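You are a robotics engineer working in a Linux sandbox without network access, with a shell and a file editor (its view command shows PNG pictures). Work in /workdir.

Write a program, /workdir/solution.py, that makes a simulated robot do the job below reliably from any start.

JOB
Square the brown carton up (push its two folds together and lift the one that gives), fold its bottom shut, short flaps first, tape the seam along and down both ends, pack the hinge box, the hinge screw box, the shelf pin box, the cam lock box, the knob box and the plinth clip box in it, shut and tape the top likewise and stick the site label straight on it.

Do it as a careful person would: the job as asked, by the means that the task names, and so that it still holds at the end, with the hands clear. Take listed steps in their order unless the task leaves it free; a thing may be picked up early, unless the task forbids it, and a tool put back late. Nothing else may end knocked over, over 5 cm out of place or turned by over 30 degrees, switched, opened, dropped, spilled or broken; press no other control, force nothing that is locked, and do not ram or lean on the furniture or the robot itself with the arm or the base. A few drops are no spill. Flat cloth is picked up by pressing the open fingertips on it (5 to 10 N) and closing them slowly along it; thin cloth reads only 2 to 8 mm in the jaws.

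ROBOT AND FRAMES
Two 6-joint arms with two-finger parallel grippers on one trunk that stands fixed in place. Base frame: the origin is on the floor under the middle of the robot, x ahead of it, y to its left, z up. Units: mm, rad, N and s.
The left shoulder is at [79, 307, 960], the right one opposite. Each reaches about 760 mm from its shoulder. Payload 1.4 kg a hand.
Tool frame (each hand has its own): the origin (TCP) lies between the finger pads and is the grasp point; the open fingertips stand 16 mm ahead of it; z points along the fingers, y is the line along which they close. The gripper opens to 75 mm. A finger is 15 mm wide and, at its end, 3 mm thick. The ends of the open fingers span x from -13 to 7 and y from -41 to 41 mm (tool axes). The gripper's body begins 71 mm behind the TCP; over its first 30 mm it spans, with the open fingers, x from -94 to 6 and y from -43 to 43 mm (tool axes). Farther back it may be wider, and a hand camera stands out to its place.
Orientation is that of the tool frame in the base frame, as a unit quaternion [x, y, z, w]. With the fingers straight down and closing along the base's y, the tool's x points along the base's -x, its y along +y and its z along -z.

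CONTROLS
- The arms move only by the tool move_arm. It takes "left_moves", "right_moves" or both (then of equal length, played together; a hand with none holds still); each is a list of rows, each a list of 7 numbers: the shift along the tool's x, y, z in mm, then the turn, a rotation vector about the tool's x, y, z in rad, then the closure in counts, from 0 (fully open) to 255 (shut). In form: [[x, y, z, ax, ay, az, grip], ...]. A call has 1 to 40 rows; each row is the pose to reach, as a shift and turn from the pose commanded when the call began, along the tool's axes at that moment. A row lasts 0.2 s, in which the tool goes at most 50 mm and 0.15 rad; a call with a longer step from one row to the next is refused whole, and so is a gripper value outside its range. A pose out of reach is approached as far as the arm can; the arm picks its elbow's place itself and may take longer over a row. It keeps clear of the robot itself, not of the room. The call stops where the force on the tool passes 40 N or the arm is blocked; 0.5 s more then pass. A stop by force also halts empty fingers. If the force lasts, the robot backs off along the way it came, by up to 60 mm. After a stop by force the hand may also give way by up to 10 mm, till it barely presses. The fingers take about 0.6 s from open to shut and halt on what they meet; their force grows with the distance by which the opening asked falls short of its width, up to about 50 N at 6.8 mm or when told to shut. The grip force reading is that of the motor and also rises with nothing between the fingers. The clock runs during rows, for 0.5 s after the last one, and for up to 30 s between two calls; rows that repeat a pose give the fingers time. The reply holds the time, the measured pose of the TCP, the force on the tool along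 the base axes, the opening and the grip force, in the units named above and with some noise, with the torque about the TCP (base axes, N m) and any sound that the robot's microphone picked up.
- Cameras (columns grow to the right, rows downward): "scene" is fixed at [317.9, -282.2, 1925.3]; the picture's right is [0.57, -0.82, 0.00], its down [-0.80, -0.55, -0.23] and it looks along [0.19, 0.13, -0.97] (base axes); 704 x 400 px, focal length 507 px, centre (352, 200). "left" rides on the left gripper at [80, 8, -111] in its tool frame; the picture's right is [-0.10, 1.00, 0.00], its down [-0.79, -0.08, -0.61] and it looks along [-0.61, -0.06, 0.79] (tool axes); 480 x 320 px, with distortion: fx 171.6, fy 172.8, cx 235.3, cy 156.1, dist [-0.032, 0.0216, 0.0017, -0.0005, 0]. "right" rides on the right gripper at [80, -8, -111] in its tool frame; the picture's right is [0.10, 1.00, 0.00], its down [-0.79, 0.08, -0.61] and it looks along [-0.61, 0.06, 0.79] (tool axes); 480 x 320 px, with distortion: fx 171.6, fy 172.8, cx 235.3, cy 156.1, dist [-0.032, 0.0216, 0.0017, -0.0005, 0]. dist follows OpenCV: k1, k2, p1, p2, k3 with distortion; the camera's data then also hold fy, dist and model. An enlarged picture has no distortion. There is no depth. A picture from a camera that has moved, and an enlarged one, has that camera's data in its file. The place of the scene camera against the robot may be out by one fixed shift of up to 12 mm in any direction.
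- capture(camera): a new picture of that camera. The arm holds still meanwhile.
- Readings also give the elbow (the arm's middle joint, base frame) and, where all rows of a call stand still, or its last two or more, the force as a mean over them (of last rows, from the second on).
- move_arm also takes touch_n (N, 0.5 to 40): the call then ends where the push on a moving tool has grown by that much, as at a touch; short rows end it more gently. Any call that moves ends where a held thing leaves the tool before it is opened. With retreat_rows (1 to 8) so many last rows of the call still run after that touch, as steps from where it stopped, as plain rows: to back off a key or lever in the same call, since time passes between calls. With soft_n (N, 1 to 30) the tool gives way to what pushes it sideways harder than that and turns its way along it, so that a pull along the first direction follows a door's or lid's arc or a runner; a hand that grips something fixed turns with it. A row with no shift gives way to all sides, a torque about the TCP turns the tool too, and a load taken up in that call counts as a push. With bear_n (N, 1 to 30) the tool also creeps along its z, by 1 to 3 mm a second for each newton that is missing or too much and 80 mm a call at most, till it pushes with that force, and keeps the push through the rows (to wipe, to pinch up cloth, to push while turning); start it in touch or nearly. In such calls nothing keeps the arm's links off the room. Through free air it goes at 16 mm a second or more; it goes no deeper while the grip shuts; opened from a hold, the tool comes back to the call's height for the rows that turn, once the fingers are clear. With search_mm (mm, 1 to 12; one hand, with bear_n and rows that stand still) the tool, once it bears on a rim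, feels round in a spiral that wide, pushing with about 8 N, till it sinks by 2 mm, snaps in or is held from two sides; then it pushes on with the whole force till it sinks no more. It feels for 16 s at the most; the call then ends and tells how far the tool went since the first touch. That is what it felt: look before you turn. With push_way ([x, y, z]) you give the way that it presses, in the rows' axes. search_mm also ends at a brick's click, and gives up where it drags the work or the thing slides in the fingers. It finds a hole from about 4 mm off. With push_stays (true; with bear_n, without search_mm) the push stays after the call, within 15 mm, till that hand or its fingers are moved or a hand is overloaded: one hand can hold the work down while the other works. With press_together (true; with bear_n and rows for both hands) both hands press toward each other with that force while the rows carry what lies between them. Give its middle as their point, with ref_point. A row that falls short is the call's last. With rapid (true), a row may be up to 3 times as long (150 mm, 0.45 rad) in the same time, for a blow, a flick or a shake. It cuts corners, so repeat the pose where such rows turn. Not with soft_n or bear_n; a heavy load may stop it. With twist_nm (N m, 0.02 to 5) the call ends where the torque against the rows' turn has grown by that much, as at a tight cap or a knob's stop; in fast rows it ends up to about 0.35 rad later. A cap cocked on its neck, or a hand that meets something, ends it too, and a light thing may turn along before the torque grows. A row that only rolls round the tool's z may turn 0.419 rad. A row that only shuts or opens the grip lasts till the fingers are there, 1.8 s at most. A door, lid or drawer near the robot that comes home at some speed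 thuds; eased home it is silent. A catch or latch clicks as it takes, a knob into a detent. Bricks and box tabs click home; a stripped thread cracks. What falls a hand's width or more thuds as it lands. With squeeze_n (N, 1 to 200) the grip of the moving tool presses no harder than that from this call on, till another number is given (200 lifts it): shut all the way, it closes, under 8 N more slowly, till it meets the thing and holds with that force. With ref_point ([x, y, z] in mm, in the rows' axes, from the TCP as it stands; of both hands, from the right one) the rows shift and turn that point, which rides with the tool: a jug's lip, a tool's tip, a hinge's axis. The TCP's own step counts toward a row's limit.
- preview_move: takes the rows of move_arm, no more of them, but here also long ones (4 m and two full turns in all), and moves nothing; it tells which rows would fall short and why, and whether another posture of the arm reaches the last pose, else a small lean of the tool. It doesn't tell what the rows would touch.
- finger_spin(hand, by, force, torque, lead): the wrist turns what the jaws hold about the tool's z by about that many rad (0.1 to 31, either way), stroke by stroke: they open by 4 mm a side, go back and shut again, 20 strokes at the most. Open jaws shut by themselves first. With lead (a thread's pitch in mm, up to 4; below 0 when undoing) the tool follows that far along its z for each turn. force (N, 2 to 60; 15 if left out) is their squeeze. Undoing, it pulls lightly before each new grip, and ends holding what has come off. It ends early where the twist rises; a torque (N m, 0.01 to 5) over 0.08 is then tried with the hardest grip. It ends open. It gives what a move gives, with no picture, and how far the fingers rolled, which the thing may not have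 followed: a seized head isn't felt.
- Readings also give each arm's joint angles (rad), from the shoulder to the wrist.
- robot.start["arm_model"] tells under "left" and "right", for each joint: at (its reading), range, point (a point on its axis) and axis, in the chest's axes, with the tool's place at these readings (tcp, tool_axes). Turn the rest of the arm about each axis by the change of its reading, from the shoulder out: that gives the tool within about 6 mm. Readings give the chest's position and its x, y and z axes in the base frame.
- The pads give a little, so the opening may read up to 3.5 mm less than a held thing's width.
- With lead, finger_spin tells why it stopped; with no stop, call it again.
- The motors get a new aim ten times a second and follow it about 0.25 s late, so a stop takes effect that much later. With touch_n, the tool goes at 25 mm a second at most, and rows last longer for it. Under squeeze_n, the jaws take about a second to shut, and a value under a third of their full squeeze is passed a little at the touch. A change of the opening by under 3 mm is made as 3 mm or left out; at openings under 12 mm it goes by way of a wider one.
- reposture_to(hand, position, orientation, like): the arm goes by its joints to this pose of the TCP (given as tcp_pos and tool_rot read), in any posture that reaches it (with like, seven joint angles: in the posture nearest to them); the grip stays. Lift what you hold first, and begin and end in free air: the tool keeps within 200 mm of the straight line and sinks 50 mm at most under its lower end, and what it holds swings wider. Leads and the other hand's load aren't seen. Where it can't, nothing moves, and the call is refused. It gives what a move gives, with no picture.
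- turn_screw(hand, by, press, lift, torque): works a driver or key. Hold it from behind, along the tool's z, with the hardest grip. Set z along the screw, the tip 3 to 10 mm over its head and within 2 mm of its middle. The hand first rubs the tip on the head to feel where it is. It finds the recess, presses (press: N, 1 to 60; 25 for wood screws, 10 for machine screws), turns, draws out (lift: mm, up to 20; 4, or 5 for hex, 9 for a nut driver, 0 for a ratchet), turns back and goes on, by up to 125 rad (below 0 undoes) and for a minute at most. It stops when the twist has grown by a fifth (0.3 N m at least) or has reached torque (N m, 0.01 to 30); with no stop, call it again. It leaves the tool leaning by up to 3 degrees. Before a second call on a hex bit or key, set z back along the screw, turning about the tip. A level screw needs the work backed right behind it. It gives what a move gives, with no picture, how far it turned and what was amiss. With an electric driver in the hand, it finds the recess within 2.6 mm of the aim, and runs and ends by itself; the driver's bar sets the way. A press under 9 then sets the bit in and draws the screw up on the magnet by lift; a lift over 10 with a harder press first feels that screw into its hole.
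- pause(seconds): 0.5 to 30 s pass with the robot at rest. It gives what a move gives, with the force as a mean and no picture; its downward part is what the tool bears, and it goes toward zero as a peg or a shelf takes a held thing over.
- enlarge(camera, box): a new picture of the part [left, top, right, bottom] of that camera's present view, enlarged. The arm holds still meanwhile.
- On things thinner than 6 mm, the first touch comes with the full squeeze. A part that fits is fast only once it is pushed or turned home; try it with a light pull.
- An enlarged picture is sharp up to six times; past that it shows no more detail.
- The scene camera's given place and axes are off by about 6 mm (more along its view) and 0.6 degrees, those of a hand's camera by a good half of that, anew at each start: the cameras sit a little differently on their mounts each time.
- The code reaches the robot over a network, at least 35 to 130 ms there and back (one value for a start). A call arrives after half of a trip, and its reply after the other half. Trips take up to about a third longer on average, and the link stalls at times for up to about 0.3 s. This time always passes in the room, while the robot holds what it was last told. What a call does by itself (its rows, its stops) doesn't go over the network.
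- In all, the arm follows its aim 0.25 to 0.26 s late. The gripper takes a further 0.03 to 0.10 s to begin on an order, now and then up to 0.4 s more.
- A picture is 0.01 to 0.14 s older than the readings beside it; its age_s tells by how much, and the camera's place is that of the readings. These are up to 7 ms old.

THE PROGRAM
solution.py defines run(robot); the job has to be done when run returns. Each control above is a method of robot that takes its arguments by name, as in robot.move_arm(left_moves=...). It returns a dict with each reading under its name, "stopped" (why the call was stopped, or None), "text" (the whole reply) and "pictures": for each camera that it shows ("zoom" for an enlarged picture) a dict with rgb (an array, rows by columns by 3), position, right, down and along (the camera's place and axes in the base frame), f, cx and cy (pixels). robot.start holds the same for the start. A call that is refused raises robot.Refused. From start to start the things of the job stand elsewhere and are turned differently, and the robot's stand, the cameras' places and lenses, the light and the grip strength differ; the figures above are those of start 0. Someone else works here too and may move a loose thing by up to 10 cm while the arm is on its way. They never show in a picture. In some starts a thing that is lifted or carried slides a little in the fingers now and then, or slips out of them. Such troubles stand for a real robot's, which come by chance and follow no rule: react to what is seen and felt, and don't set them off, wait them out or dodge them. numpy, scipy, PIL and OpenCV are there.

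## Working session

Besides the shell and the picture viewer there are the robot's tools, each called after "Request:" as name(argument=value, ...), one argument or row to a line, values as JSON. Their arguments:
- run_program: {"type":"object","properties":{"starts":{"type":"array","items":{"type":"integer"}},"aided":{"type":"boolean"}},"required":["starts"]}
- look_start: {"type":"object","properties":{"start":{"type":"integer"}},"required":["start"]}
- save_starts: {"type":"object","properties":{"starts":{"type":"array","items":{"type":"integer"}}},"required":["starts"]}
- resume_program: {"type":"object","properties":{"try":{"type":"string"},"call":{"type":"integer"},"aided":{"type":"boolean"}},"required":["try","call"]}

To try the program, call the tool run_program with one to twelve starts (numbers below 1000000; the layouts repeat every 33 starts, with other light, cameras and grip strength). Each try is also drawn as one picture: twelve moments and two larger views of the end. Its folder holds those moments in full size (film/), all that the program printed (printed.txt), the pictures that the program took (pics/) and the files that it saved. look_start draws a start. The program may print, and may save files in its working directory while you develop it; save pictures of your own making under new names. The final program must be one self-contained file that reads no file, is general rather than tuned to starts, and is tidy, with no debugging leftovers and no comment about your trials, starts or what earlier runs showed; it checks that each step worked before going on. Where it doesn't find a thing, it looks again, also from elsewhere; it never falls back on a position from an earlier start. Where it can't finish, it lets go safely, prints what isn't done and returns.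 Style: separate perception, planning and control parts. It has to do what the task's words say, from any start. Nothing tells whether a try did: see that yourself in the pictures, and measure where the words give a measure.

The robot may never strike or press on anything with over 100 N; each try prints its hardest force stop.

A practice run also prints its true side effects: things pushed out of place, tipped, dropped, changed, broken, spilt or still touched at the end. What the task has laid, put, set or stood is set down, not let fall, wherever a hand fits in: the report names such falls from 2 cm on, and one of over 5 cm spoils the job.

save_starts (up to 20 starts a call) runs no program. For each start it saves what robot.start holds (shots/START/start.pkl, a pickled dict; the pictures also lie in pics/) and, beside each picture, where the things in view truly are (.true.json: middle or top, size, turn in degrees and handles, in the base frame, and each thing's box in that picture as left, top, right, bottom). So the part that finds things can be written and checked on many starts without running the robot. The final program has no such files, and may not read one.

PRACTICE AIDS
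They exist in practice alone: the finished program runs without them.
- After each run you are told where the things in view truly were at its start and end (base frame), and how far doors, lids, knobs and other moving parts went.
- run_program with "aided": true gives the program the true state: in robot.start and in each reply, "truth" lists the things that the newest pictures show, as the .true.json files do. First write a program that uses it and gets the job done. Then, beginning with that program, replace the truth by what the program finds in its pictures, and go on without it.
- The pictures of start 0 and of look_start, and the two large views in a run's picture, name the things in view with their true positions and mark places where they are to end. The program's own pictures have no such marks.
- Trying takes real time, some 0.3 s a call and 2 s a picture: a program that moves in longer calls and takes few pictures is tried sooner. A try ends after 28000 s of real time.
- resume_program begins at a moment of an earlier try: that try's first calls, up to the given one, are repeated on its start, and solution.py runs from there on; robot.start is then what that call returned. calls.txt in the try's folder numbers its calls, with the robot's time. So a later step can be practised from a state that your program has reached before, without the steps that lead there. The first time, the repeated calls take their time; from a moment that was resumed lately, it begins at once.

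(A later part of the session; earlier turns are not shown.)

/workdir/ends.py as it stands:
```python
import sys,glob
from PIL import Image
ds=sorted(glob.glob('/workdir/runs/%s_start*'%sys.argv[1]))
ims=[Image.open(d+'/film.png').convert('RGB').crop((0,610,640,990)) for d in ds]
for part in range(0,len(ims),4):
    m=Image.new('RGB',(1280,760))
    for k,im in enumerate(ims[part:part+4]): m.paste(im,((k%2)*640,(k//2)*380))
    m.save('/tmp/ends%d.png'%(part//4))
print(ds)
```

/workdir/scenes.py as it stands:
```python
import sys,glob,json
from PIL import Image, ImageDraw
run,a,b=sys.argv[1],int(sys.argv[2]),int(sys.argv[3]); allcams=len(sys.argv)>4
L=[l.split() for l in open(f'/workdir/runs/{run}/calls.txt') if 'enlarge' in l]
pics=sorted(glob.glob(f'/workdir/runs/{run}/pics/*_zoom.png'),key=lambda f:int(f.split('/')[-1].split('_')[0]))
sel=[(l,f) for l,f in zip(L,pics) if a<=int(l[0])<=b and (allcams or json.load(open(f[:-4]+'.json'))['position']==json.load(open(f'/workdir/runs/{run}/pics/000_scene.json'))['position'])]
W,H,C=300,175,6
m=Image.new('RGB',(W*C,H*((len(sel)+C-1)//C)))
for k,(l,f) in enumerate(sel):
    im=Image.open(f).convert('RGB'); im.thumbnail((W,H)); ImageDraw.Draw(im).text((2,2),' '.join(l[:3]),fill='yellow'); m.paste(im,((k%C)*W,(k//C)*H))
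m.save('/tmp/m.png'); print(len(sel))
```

View /tmp/ends0.png

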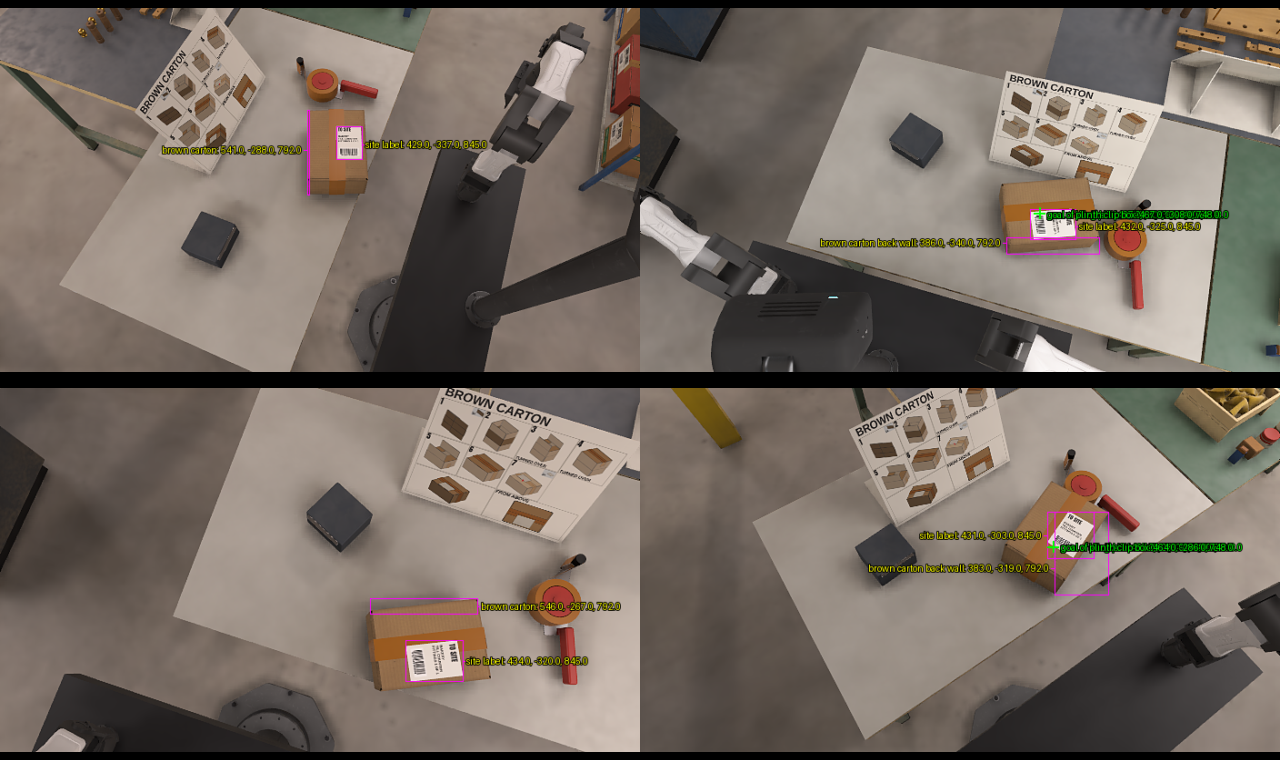

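View /tmp/ends1.png

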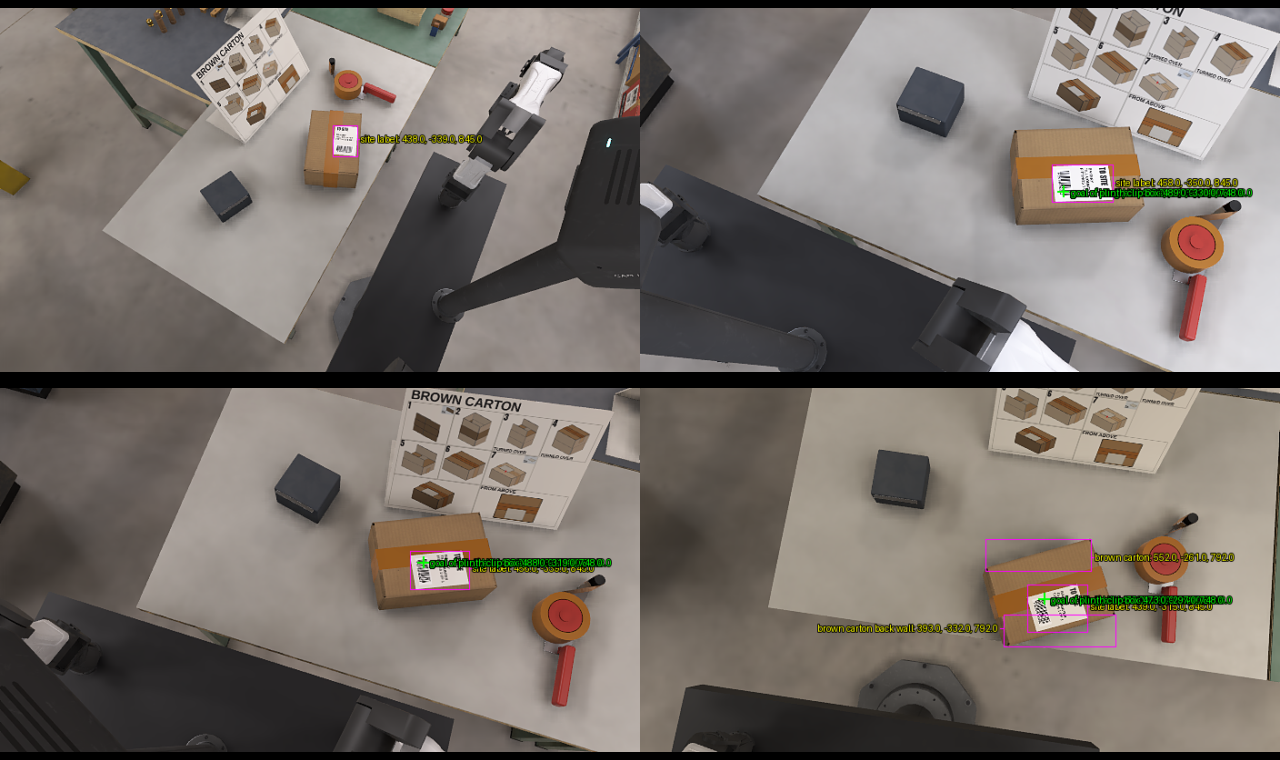

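View /tmp/m.png

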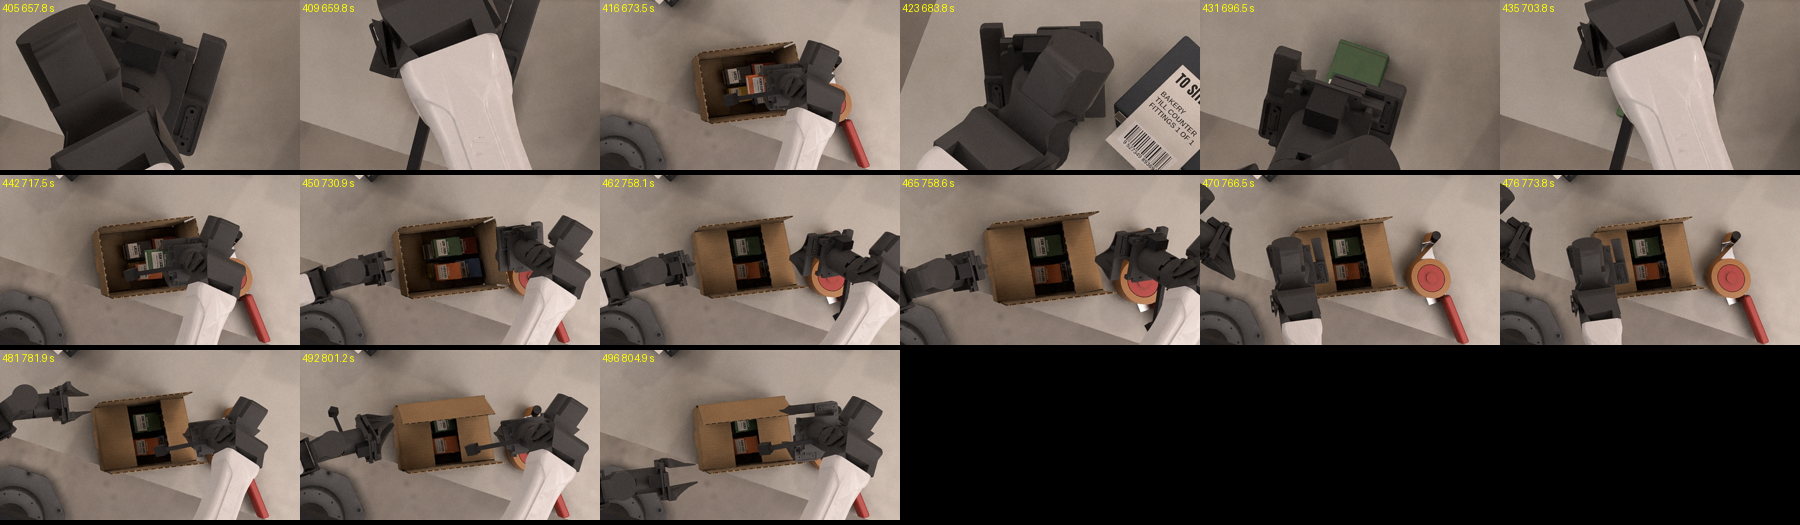

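Request:
run_program(
  starts=[196,197,198,199,200,201,202,203],
)

```text
start 196: the program ran to its end; ended at 918 s after 575 calls; force stops 0; side effects: none; picture: runs/150_start196/film.png
truly, at the start (base frame, mm): brown carton middle [495.0, -244.0, 742.0], turned -95.0 degrees; hinge box middle [494.0, 154.0, 758.0], turned -151.0 degrees; brown carton inside top [450.0, -240.0, 828.0], turned -95.0 degrees; hinge screw box middle [497.0, 56.0, 756.0], turned -88.0 degrees; shelf pin box middle [403.0, -65.0, 754.0], turned -91.0 degrees; cam lock box middle [659.0, 136.0, 757.0], turned 16.0 degrees; knob box middle [403.0, 187.0, 759.0], turned -171.0 degrees; plinth clip box middle [553.0, -60.0, 757.0], turned 39.0 degrees; site label middle [721.0, -49.0, 815.0], turned -81.0 degrees; brown carton left bottom flap middle [408.0, -201.0, 749.0], turned to 0.0 degrees (shut 90.0, open 0.0); brown carton front bottom flap middle [401.0, -236.0, 742.0], turned to 0.0 degrees (shut 90.0, open 0.0); brown carton back bottom flap middle [386.0, -405.0, 752.0], turned to 0.0 degrees (shut 90.0, open 0.0); brown carton left wall middle [498.0, -209.0, 749.0], turned to 2.0 degrees (shut 90.0, open 0.0); brown carton back wall middle [479.0, -413.0, 752.0], turned to 178.0 degrees (shut 90.0, open 0.0); brown carton left top flap middle [587.0, -217.0, 749.0], turned to 0.0 degrees (shut 90.0, open 0.0); brown carton front top flap middle [588.0, -253.0, 742.0], turned to 0.0 degrees (shut 90.0, open 0.0)
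truly, at the end (base frame, mm): brown carton middle [549.0, -305.0, 792.0], turned -69.0 degrees; hinge box middle [525.0, -392.0, 765.0], turned -160.0 degrees; hinge screw box middle [467.0, -415.0, 763.0], turned -160.0 degrees; shelf pin box middle [442.0, -347.0, 757.0], turned -159.0 degrees; knob box middle [437.0, -358.0, 795.0], turned -158.0 degrees; plinth clip box middle [499.0, -340.0, 799.0], turned 23.0 degrees; site label middle [433.0, -356.0, 845.0], turned -159.0 degrees; brown carton back wall middle [388.0, -368.0, 792.0], turned to 90.6 degrees (shut 90.0, open 0.0)
truly, parts that move: brown carton left bottom flap turns from 90 (shut) to 0 (open) degrees: 0 at the start, 0 to 165.6 on the way, 89.7 at the end; brown carton front bottom flap turns from 90 (shut) to 0 (open) degrees: 0 at the start, -1.3 to 90.3 on the way, 90 at the end; brown carton back bottom flap turns from 90 (shut) to 0 (open) degrees: 0 at the start, -4.2 to 90.3 on the way, 90 at the end; brown carton left wall turns from 90 (shut) to 0 (open) degrees: 2 at the start, 2 to 135 on the way, 89.4 at the end; brown carton back wall turns from 90 (shut) to 0 (open) degrees: 178 at the start, 45 to 178 on the way, 90.6 at the end; brown carton left top flap turns from 90 (shut) to 0 (open) degrees: 0 at the start, -1.2 to 161.8 on the way, 89.9 at the end; brown carton front top flap turns from 90 (shut) to 0 (open) degrees: 0 at the start, -1.5 to 90.3 on the way, 90.2 at the end; brown carton back top flap turns from 90 (shut) to 0 (open) degrees: 0 at the start, -0.7 to 90.3 on the way, 90.2 at the end
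The carton is packed, taped and labelled.

start 197: the program ran to its end; ended at 1056 s after 648 calls; force stops 0; side effects: none; picture: runs/150_start197/film.png
truly, at the start (base frame, mm): brown carton middle [356.0, -118.0, 742.0], turned -97.0 degrees; hinge box middle [337.0, 229.0, 758.0], turned 131.0 degrees; brown carton inside top [312.0, -113.0, 828.0], turned -97.0 degrees; hinge screw box middle [284.0, 63.0, 756.0], turned 54.0 degrees; shelf pin box middle [356.0, 335.0, 754.0], turned -176.0 degrees; cam lock box middle [454.0, 270.0, 757.0], turned 77.0 degrees; knob box middle [441.0, 162.0, 759.0], turned -76.0 degrees; plinth clip box middle [415.0, 64.0, 757.0], turned -105.0 degrees; site label middle [543.0, 121.0, 815.0], turned -82.0 degrees; brown carton left wall middle [360.0, -83.0, 749.0], turned to 2.0 degrees (shut 90.0, open 0.0); brown carton left bottom flap middle [271.0, -73.0, 749.0], turned to 0.0 degrees (shut 90.0, open 0.0); brown carton front bottom flap middle [263.0, -107.0, 742.0], turned to 0.0 degrees (shut 90.0, open 0.0); brown carton left top flap middle [450.0, -94.0, 749.0], turned to 0.0 degrees (shut 90.0, open 0.0); brown carton front top flap middle [449.0, -130.0, 742.0], turned to 0.0 degrees (shut 90.0, open 0.0); brown carton back wall middle [336.0, -287.0, 752.0], turned to 178.0 degrees (shut 90.0, open 0.0); brown carton back bottom flap middle [242.0, -276.0, 752.0], turned to 0.0 degrees (shut 90.0, open 0.0)
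truly, at the end (base frame, mm): brown carton middle [590.0, -223.0, 792.0], turned -66.0 degrees; hinge box middle [511.0, -336.0, 765.0], turned 25.0 degrees; brown carton inside top [511.0, -258.0, 748.0], turned -66.0 degrees; hinge screw box middle [574.0, -316.0, 763.0], turned -156.0 degrees; shelf pin box middle [482.0, -265.0, 759.0], turned 26.0 degrees; cam lock box middle [536.0, -247.0, 762.0], turned 25.0 degrees; knob box middle [544.0, -263.0, 799.0], turned -155.0 degrees; plinth clip box middle [483.0, -281.0, 796.0], turned -155.0 degrees; site label middle [477.0, -276.0, 845.0], turned -156.0 degrees
truly, parts that move: brown carton left wall turns from 90 (shut) to 0 (open) degrees: 2 at the start, 2 to 135 on the way, 89.5 at the end; brown carton left bottom flap turns from 90 (shut) to 0 (open) degrees: 0 at the start, 0 to 163.7 on the way, 89.7 at the end; brown carton front bottom flap turns from 90 (shut) to 0 (open) degrees: 0 at the start, -1.9 to 90.3 on the way, 90 at the end; brown carton left top flap turns from 90 (shut) to 0 (open) degrees: 0 at the start, -1.5 to 164.9 on the way, 89.9 at the end; brown carton front top flap turns from 90 (shut) to 0 (open) degrees: 0 at the start, -2.1 to 90.3 on the way, 90.2 at the end; brown carton back wall turns from 90 (shut) to 0 (open) degrees: 178 at the start, 45 to 178 on the way, 90.5 at the end; brown carton back bottom flap turns from 90 (shut) to 0 (open) degrees: 0 at the start, -3.6 to 90.3 on the way, 90 at the end; brown carton back top flap turns from 90 (shut) to 0 (open) degrees: 0 at the start, -0.9 to 90.3 on the way, 90.2 at the end
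Trying again, since stopped in row 6 (left hand): the held thing left the tool; the commanded pose is now the measured one.
The carton is packed, taped and labelled.

start 198: the program ran to its end; ended at 939 s after 583 calls; force stops 0; side effects: none; picture: runs/150_start198/film.png
truly, at the start (base frame, mm): hinge box middle [407.0, 112.0, 758.0], turned -112.0 degrees; brown carton inside top [500.0, -270.0, 828.0], turned -90.0 degrees; hinge screw box middle [386.0, -28.0, 756.0], turned 164.0 degrees; shelf pin box middle [461.0, -96.0, 754.0], turned -159.0 degrees; cam lock box middle [628.0, 78.0, 757.0], turned -86.0 degrees; knob box middle [531.0, 67.0, 759.0], turned -2.0 degrees; plinth clip box middle [542.0, -88.0, 757.0], turned -89.0 degrees; site label middle [665.0, -25.0, 815.0], turned -90.0 degrees; brown carton left bottom flap middle [455.0, -235.0, 749.0], turned to 0.0 degrees (shut 90.0, open 0.0); brown carton front bottom flap middle [451.0, -270.0, 742.0], turned to 0.0 degrees (shut 90.0, open 0.0); brown carton left wall middle [545.0, -235.0, 749.0], turned to 2.0 degrees (shut 90.0, open 0.0); brown carton back bottom flap middle [451.0, -440.0, 752.0], turned to 0.0 degrees (shut 90.0, open 0.0); brown carton back wall middle [545.0, -440.0, 752.0], turned to 178.0 degrees (shut 90.0, open 0.0); brown carton left top flap middle [635.0, -235.0, 749.0], turned to 0.0 degrees (shut 90.0, open 0.0); brown carton front top flap middle [639.0, -270.0, 742.0], turned to 0.0 degrees (shut 90.0, open 0.0); brown carton back top flap middle [639.0, -440.0, 752.0], turned to 0.0 degrees (shut 90.0, open 0.0)
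truly, at the end (base frame, mm): hinge box middle [477.0, -378.0, 765.0], turned -157.0 degrees; brown carton inside top [480.0, -304.0, 748.0], turned -67.0 degrees; hinge screw box middle [540.0, -362.0, 763.0], turned 22.0 degrees; shelf pin box middle [452.0, -310.0, 759.0], turned -154.0 degrees; cam lock box middle [506.0, -292.0, 762.0], turned -155.0 degrees; knob box middle [452.0, -326.0, 799.0], turned -157.0 degrees; plinth clip box middle [514.0, -311.0, 797.0], turned -155.0 degrees; site label middle [446.0, -323.0, 845.0], turned -157.0 degrees
truly, parts that move: brown carton left bottom flap turns from 90 (shut) to 0 (open) degrees: 0 at the start, 0 to 163.8 on the way, 89.7 at the end; brown carton front bottom flap turns from 90 (shut) to 0 (open) degrees: 0 at the start, -1.2 to 90.3 on the way, 90 at the end; brown carton left wall turns from 90 (shut) to 0 (open) degrees: 2 at the start, 2 to 135 on the way, 89.7 at the end; brown carton back bottom flap turns from 90 (shut) to 0 (open) degrees: 0 at the start, -2 to 90.3 on the way, 90 at the end; brown carton back wall turns from 90 (shut) to 0 (open) degrees: 178 at the start, 45 to 178 on the way, 90.3 at the end; brown carton left top flap turns from 90 (shut) to 0 (open) degrees: 0 at the start, -1.5 to 163.5 on the way, 89.9 at the end; brown carton front top flap turns from 90 (shut) to 0 (open) degrees: 0 at the start, -2.7 to 90.3 on the way, 90.2 at the end; brown carton back top flap turns from 90 (shut) to 0 (open) degrees: 0 at the start, -0.7 to 90.3 on the way, 90.2 at the end
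The carton is packed, taped and labelled.

start 199: the program ran to its end; ended at 1002 s after 614 calls; force stops 0; side effects: none; picture: runs/150_start199/film.png
truly, at the start (base frame, mm): brown carton middle [385.0, -95.0, 742.0], turned -93.0 degrees; hinge box middle [336.0, 270.0, 758.0], turned -89.0 degrees; brown carton inside top [340.0, -92.0, 828.0], turned -93.0 degrees; hinge screw box middle [264.0, 112.0, 756.0], turned 108.0 degrees; shelf pin box middle [404.0, 91.0, 754.0], turned -110.0 degrees; cam lock box middle [299.0, 385.0, 757.0], turned -45.0 degrees; knob box middle [438.0, 189.0, 759.0], turned 79.0 degrees; plinth clip box middle [453.0, 321.0, 757.0], turned -178.0 degrees; site label middle [574.0, 140.0, 815.0], turned -70.0 degrees; brown carton left bottom flap middle [297.0, -55.0, 749.0], turned to 0.0 degrees (shut 90.0, open 0.0); brown carton front bottom flap middle [291.0, -90.0, 742.0], turned to 0.0 degrees (shut 90.0, open 0.0); brown carton left wall middle [387.0, -60.0, 749.0], turned to 2.0 degrees (shut 90.0, open 0.0); brown carton back bottom flap middle [282.0, -260.0, 752.0], turned to 0.0 degrees (shut 90.0, open 0.0); label feeder middle [599.0, 149.0, 777.0], turned -70.0 degrees; brown carton back wall middle [376.0, -264.0, 752.0], turned to 178.0 degrees (shut 90.0, open 0.0); brown carton left top flap middle [476.0, -64.0, 749.0], turned to 0.0 degrees (shut 90.0, open 0.0)
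truly, at the end (base frame, mm): brown carton middle [583.0, -252.0, 792.0], turned -66.0 degrees; hinge box middle [505.0, -366.0, 765.0], turned -157.0 degrees; brown carton inside top [504.0, -286.0, 748.0], turned -66.0 degrees; hinge screw box middle [567.0, -343.0, 763.0], turned 23.0 degrees; shelf pin box middle [474.0, -291.0, 759.0], turned 25.0 degrees; cam lock box middle [530.0, -274.0, 762.0], turned -156.0 degrees; knob box middle [475.0, -307.0, 798.0], turned 24.0 degrees; plinth clip box middle [536.0, -287.0, 797.0], turned 24.0 degrees; site label middle [470.0, -307.0, 845.0], turned -156.0 degrees
truly, parts that move: brown carton left bottom flap turns from 90 (shut) to 0 (open) degrees: 0 at the start, 0 to 164.7 on the way, 89.7 at the end; brown carton front bottom flap turns from 90 (shut) to 0 (open) degrees: 0 at the start, -1.5 to 90.3 on the way, 90 at the end; brown carton left wall turns from 90 (shut) to 0 (open) degrees: 2 at the start, 2 to 135 on the way, 89.4 at the end; brown carton back bottom flap turns from 90 (shut) to 0 (open) degrees: 0 at the start, -1.5 to 90.3 on the way, 90 at the end; brown carton back wall turns from 90 (shut) to 0 (open) degrees: 178 at the start, 45 to 178 on the way, 90.6 at the end; brown carton left top flap turns from 90 (shut) to 0 (open) degrees: 0 at the start, -1.3 to 162.7 on the way, 90 at the end; brown carton front top flap turns from 90 (shut) to 0 (open) degrees: 0 at the start, -2.1 to 90.3 on the way, 90.2 at the end; brown carton back top flap turns from 90 (shut) to 0 (open) degrees: 0 at the start, -0.9 to 90.3 on the way, 90.2 at the end
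The carton is packed, taped and labelled.

start 200: the program ran to its end; ended at 959 s after 593 calls; force stops 0; side effects: none; picture: runs/150_start200/film.png
truly, at the start (base frame, mm): brown carton middle [481.0, -240.0, 742.0], turned -76.0 degrees; hinge box middle [548.0, 54.0, 758.0], turned -91.0 degrees; brown carton inside top [437.0, -250.0, 828.0], turned -76.0 degrees; hinge screw box middle [421.0, 53.0, 756.0], turned 4.0 degrees; shelf pin box middle [445.0, -51.0, 754.0], turned 4.0 degrees; cam lock box middle [676.0, 164.0, 757.0], turned 67.0 degrees; knob box middle [525.0, 242.0, 759.0], turned 78.0 degrees; plinth clip box middle [547.0, -47.0, 757.0], turned 71.0 degrees; site label middle [668.0, 19.0, 815.0], turned -98.0 degrees; brown carton left bottom flap middle [385.0, -227.0, 749.0], turned to 0.0 degrees (shut 90.0, open 0.0); brown carton front bottom flap middle [389.0, -262.0, 742.0], turned to 0.0 degrees (shut 90.0, open 0.0); brown carton left wall middle [472.0, -205.0, 749.0], turned to 2.0 degrees (shut 90.0, open 0.0); brown carton left top flap middle [560.0, -184.0, 749.0], turned to 0.0 degrees (shut 90.0, open 0.0); brown carton back bottom flap middle [429.0, -427.0, 752.0], turned to 0.0 degrees (shut 90.0, open 0.0); brown carton front top flap middle [572.0, -218.0, 742.0], turned to 0.0 degrees (shut 90.0, open 0.0); brown carton back wall middle [521.0, -405.0, 752.0], turned to 178.0 degrees (shut 90.0, open 0.0)
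truly, at the end (base frame, mm): brown carton middle [560.0, -287.0, 792.0], turned -67.0 degrees; hinge box middle [479.0, -394.0, 765.0], turned -158.0 degrees; brown carton inside top [480.0, -321.0, 748.0], turned -67.0 degrees; hinge screw box middle [542.0, -378.0, 763.0], turned -157.0 degrees; shelf pin box middle [450.0, -328.0, 759.0], turned -155.0 degrees; knob box middle [451.0, -342.0, 799.0], turned 22.0 degrees; plinth clip box middle [510.0, -326.0, 797.0], turned 25.0 degrees; site label middle [448.0, -338.0, 845.0], turned -158.0 degrees
truly, parts that move: brown carton left bottom flap turns from 90 (shut) to 0 (open) degrees: 0 at the start, 0 to 166.7 on the way, 89.7 at the end; brown carton front bottom flap turns from 90 (shut) to 0 (open) degrees: 0 at the start, -2.4 to 90.3 on the way, 90 at the end; brown carton left wall turns from 90 (shut) to 0 (open) degrees: 2 at the start, 2 to 135 on the way, 89.5 at the end; brown carton left top flap turns from 90 (shut) to 0 (open) degrees: 0 at the start, -1.3 to 164.8 on the way, 89.9 at the end; brown carton back bottom flap turns from 90 (shut) to 0 (open) degrees: 0 at the start, -4.7 to 90.3 on the way, 90 at the end; brown carton front top flap turns from 90 (shut) to 0 (open) degrees: 0 at the start, -1.6 to 90.3 on the way, 90.2 at the end; brown carton back wall turns from 90 (shut) to 0 (open) degrees: 178 at the start, 45 to 178 on the way, 90.5 at the end; brown carton back top flap turns from 90 (shut) to 0 (open) degrees: 0 at the start, -0.8 to 90.3 on the way, 90.2 at the end
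Trying again, since the hinge screw box is not where it was.
The carton is packed, taped and labelled.

start 201: the program ran to its end; ended at 984 s after 654 calls; force stops 0; side effects: none; picture: runs/150_start201/film.png
truly, at the start (base frame, mm): brown carton middle [518.0, -265.0, 742.0], turned -86.0 degrees; hinge box middle [443.0, 200.0, 758.0], turned -129.0 degrees; brown carton inside top [473.0, -268.0, 828.0], turned -86.0 degrees; hinge screw box middle [398.0, 26.0, 756.0], turned -151.0 degrees; shelf pin box middle [428.0, -93.0, 754.0], turned -96.0 degrees; cam lock box middle [556.0, 168.0, 757.0], turned -64.0 degrees; knob box middle [546.0, 57.0, 759.0], turned -117.0 degrees; plinth clip box middle [525.0, -75.0, 757.0], turned -117.0 degrees; site label middle [726.0, -72.0, 815.0], turned -62.0 degrees; brown carton left bottom flap middle [426.0, -236.0, 749.0], turned to 0.0 degrees (shut 90.0, open 0.0); brown carton front bottom flap middle [424.0, -271.0, 742.0], turned to 0.0 degrees (shut 90.0, open 0.0); brown carton left wall middle [516.0, -230.0, 749.0], turned to 2.0 degrees (shut 90.0, open 0.0); brown carton back bottom flap middle [436.0, -441.0, 752.0], turned to 0.0 degrees (shut 90.0, open 0.0); brown carton left top flap middle [605.0, -224.0, 749.0], turned to 0.0 degrees (shut 90.0, open 0.0); brown carton back wall middle [529.0, -434.0, 752.0], turned to 178.0 degrees (shut 90.0, open 0.0); brown carton front top flap middle [611.0, -259.0, 742.0], turned to 0.0 degrees (shut 90.0, open 0.0)
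truly, at the end (base frame, mm): brown carton middle [552.0, -264.0, 792.0], turned -66.0 degrees; hinge box middle [473.0, -373.0, 765.0], turned -155.0 degrees; hinge screw box middle [536.0, -354.0, 763.0], turned 26.0 degrees; shelf pin box middle [448.0, -305.0, 759.0], turned -155.0 degrees; cam lock box middle [502.0, -285.0, 762.0], turned -155.0 degrees; knob box middle [445.0, -318.0, 799.0], turned -157.0 degrees; plinth clip box middle [507.0, -303.0, 797.0], turned -156.0 degrees; site label middle [435.0, -313.0, 845.0], turned 25.0 degrees
truly, parts that move: brown carton left bottom flap turns from 90 (shut) to 0 (open) degrees: 0 at the start, 0 to 163.8 on the way, 89.7 at the end; brown carton front bottom flap turns from 90 (shut) to 0 (open) degrees: 0 at the start, -1.5 to 90.3 on the way, 90 at the end; brown carton left wall turns from 90 (shut) to 0 (open) degrees: 2 at the start, 2 to 135 on the way, 89.7 at the end; brown carton back bottom flap turns from 90 (shut) to 0 (open) degrees: 0 at the start, -3.3 to 90.3 on the way, 90 at the end; brown carton left top flap turns from 90 (shut) to 0 (open) degrees: 0 at the start, -1.4 to 162.5 on the way, 89.9 at the end; brown carton back wall turns from 90 (shut) to 0 (open) degrees: 178 at the start, 45 to 178 on the way, 90.3 at the end; brown carton front top flap turns from 90 (shut) to 0 (open) degrees: 0 at the start, -2.7 to 90.3 on the way, 90.2 at the end; brown carton back top flap turns from 90 (shut) to 0 (open) degrees: 0 at the start, -1 to 90.3 on the way, 90.2 at the end
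Trying again, since the hinge box is not where it was.
Trying again, since stopped in row 6 (right hand): the held thing left the tool; the commanded pose is now the measured one.
Trying again, since stopped in row 1 (right hand): the held thing left the tool; the commanded pose is now the measured one.
The carton is packed, taped and labelled.

start 202: the program ran to its end; ended at 989 s after 600 calls; force stops 0; side effects: none; picture: runs/150_start202/film.png
truly, at the start (base frame, mm): hinge box middle [575.0, 232.0, 758.0], turned 59.0 degrees; brown carton inside top [432.0, -218.0, 828.0], turned -90.0 degrees; hinge screw box middle [467.0, 20.0, 756.0], turned 159.0 degrees; shelf pin box middle [348.0, 40.0, 754.0], turned 98.0 degrees; cam lock box middle [464.0, 226.0, 757.0], turned 9.0 degrees; knob box middle [354.0, 206.0, 759.0], turned 80.0 degrees; plinth clip box middle [454.0, 121.0, 757.0], turned -38.0 degrees; site label middle [616.0, 72.0, 815.0], turned -103.0 degrees; brown carton left bottom flap middle [387.0, -183.0, 749.0], turned to 0.0 degrees (shut 90.0, open 0.0); brown carton front bottom flap middle [383.0, -218.0, 742.0], turned to 0.0 degrees (shut 90.0, open 0.0); brown carton left wall middle [477.0, -183.0, 749.0], turned to 2.0 degrees (shut 90.0, open 0.0); brown carton back bottom flap middle [383.0, -388.0, 752.0], turned to 0.0 degrees (shut 90.0, open 0.0); brown carton left top flap middle [567.0, -183.0, 749.0], turned to 0.0 degrees (shut 90.0, open 0.0); brown carton front top flap middle [570.0, -218.0, 742.0], turned to 0.0 degrees (shut 90.0, open 0.0); brown carton right bottom flap middle [387.0, -424.0, 745.0], turned to -0.0 degrees (shut 90.0, open 0.0); brown carton back wall middle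 [477.0, -388.0, 752.0], turned to 178.0 degrees (shut 90.0, open 0.0)
truly, at the end (base frame, mm): hinge box middle [480.0, -368.0, 765.0], turned 25.0 degrees; hinge screw box middle [541.0, -346.0, 763.0], turned 26.0 degrees; shelf pin box middle [451.0, -296.0, 759.0], turned 27.0 degrees; cam lock box middle [505.0, -276.0, 762.0], turned -154.0 degrees; knob box middle [448.0, -311.0, 799.0], turned 24.0 degrees; plinth clip box middle [511.0, -294.0, 797.0], turned -155.0 degrees; site label middle [444.0, -310.0, 845.0], turned -156.0 degrees
truly, parts that move: brown carton left bottom flap turns from 90 (shut) to 0 (open) degrees: 0 at the start, 0 to 166.7 on the way, 89.7 at the end; brown carton front bottom flap turns from 90 (shut) to 0 (open) degrees: 0 at the start, -1.9 to 90.3 on the way, 90 at the end; brown carton left wall turns from 90 (shut) to 0 (open) degrees: 2 at the start, 2 to 135 on the way, 90 at the end; brown carton back bottom flap turns from 90 (shut) to 0 (open) degrees: 0 at the start, -4.1 to 90.3 on the way, 90 at the end; brown carton left top flap turns from 90 (shut) to 0 (open) degrees: 0 at the start, -1.5 to 165.9 on the way, 90 at the end; brown carton front top flap turns from 90 (shut) to 0 (open) degrees: 0 at the start, -1.6 to 90.3 on the way, 90.2 at the end; brown carton right bottom flap turns from 90 (shut) to 0 (open) degrees: -0 at the start, -0 to 168.7 on the way, 89.7 at the end; brown carton back wall turns from 90 (shut) to 0 (open) degrees: 178 at the start, 45 to 178 on the way, 90 at the end
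Trying again, since stopped in row 6 (right hand): the held thing left the tool; the commanded pose is now the measured one.
The carton is packed, taped and labelled.

start 203: the program ran to its end; ended at 948 s after 599 calls; force stops 0; side effects: none; picture: runs/150_start203/film.png
truly, at the start (base frame, mm): brown carton middle [491.0, -179.0, 742.0], turned -87.0 degrees; hinge box middle [349.0, 276.0, 758.0], turned 18.0 degrees; brown carton inside top [446.0, -181.0, 828.0], turned -87.0 degrees; hinge screw box middle [313.0, 66.0, 756.0], turned 134.0 degrees; shelf pin box middle [443.0, 217.0, 754.0], turned -127.0 degrees; cam lock box middle [551.0, 259.0, 757.0], turned -156.0 degrees; knob box middle [423.0, 130.0, 759.0], turned -94.0 degrees; plinth clip box middle [450.0, 45.0, 757.0], turned 151.0 degrees; site label middle [556.0, 46.0, 815.0], turned -104.0 degrees; brown carton left bottom flap middle [399.0, -149.0, 749.0], turned to 0.0 degrees (shut 90.0, open 0.0); brown carton front bottom flap middle [397.0, -184.0, 742.0], turned to 0.0 degrees (shut 90.0, open 0.0); label feeder middle [582.0, 40.0, 777.0], turned -104.0 degrees; brown carton left wall middle [489.0, -144.0, 749.0], turned to 2.0 degrees (shut 90.0, open 0.0); brown carton back bottom flap middle [406.0, -354.0, 752.0], turned to 0.0 degrees (shut 90.0, open 0.0); brown carton left top flap middle [579.0, -139.0, 749.0], turned to 0.0 degrees (shut 90.0, open 0.0); brown carton front top flap middle [585.0, -174.0, 742.0], turned to 0.0 degrees (shut 90.0, open 0.0)
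truly, at the end (base frame, mm): brown carton middle [573.0, -273.0, 792.0], turned -68.0 degrees; hinge box middle [489.0, -382.0, 765.0], turned -158.0 degrees; brown carton inside top [493.0, -306.0, 748.0], turned -68.0 degrees; hinge screw box middle [552.0, -360.0, 763.0], turned 22.0 degrees; shelf pin box middle [466.0, -311.0, 759.0], turned -156.0 degrees; cam lock box middle [520.0, -293.0, 762.0], turned -157.0 degrees; knob box middle [464.0, -327.0, 799.0], turned -158.0 degrees; plinth clip box middle [525.0, -309.0, 797.0], turned -157.0 degrees; site label middle [460.0, -324.0, 845.0], turned -158.0 degrees
truly, parts that move: brown carton left bottom flap turns from 90 (shut) to 0 (open) degrees: 0 at the start, 0 to 162.3 on the way, 89.7 at the end; brown carton front bottom flap turns from 90 (shut) to 0 (open) degrees: 0 at the start, -1.3 to 90.3 on the way, 90 at the end; brown carton left wall turns from 90 (shut) to 0 (open) degrees: 2 at the start, 2 to 135 on the way, 89.7 at the end; brown carton back bottom flap turns from 90 (shut) to 0 (open) degrees: 0 at the start, -4 to 90.3 on the way, 90 at the end; brown carton left top flap turns from 90 (shut) to 0 (open) degrees: 0 at the start, -1.4 to 162.1 on the way, 89.9 at the end; brown carton front top flap turns from 90 (shut) to 0 (open) degrees: 0 at the start, -1.8 to 90.3 on the way, 90.2 at the end; brown carton back wall turns from 90 (shut) to 0 (open) degrees: 178 at the start, 45 to 178 on the way, 90.3 at the end; brown carton back top flap turns from 90 (shut) to 0 (open) degrees: 0 at the start, -0.6 to 90.3 on the way, 90.2 at the end
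The carton is packed, taped and labelled.
```

```bash
cd /workdir; python3 ends.py 150 >/dev/null; python3 - <<'E'
from PIL import Image
import subprocess
ims=[]
for r in ('150_start196','150_start200'):
    subprocess.run(['python3','scenes.py',r,'345','440'])
    ims.append(Image.open('/tmp/m.png').copy())
m=Image.new('RGB',(1800,sum(i.height for i in ims)+10)); y=0
for i in ims: m.paste(i,(0,y)); y+=i.height+10
m.save('/tmp/m.png')
E
```

```text
15
15
```

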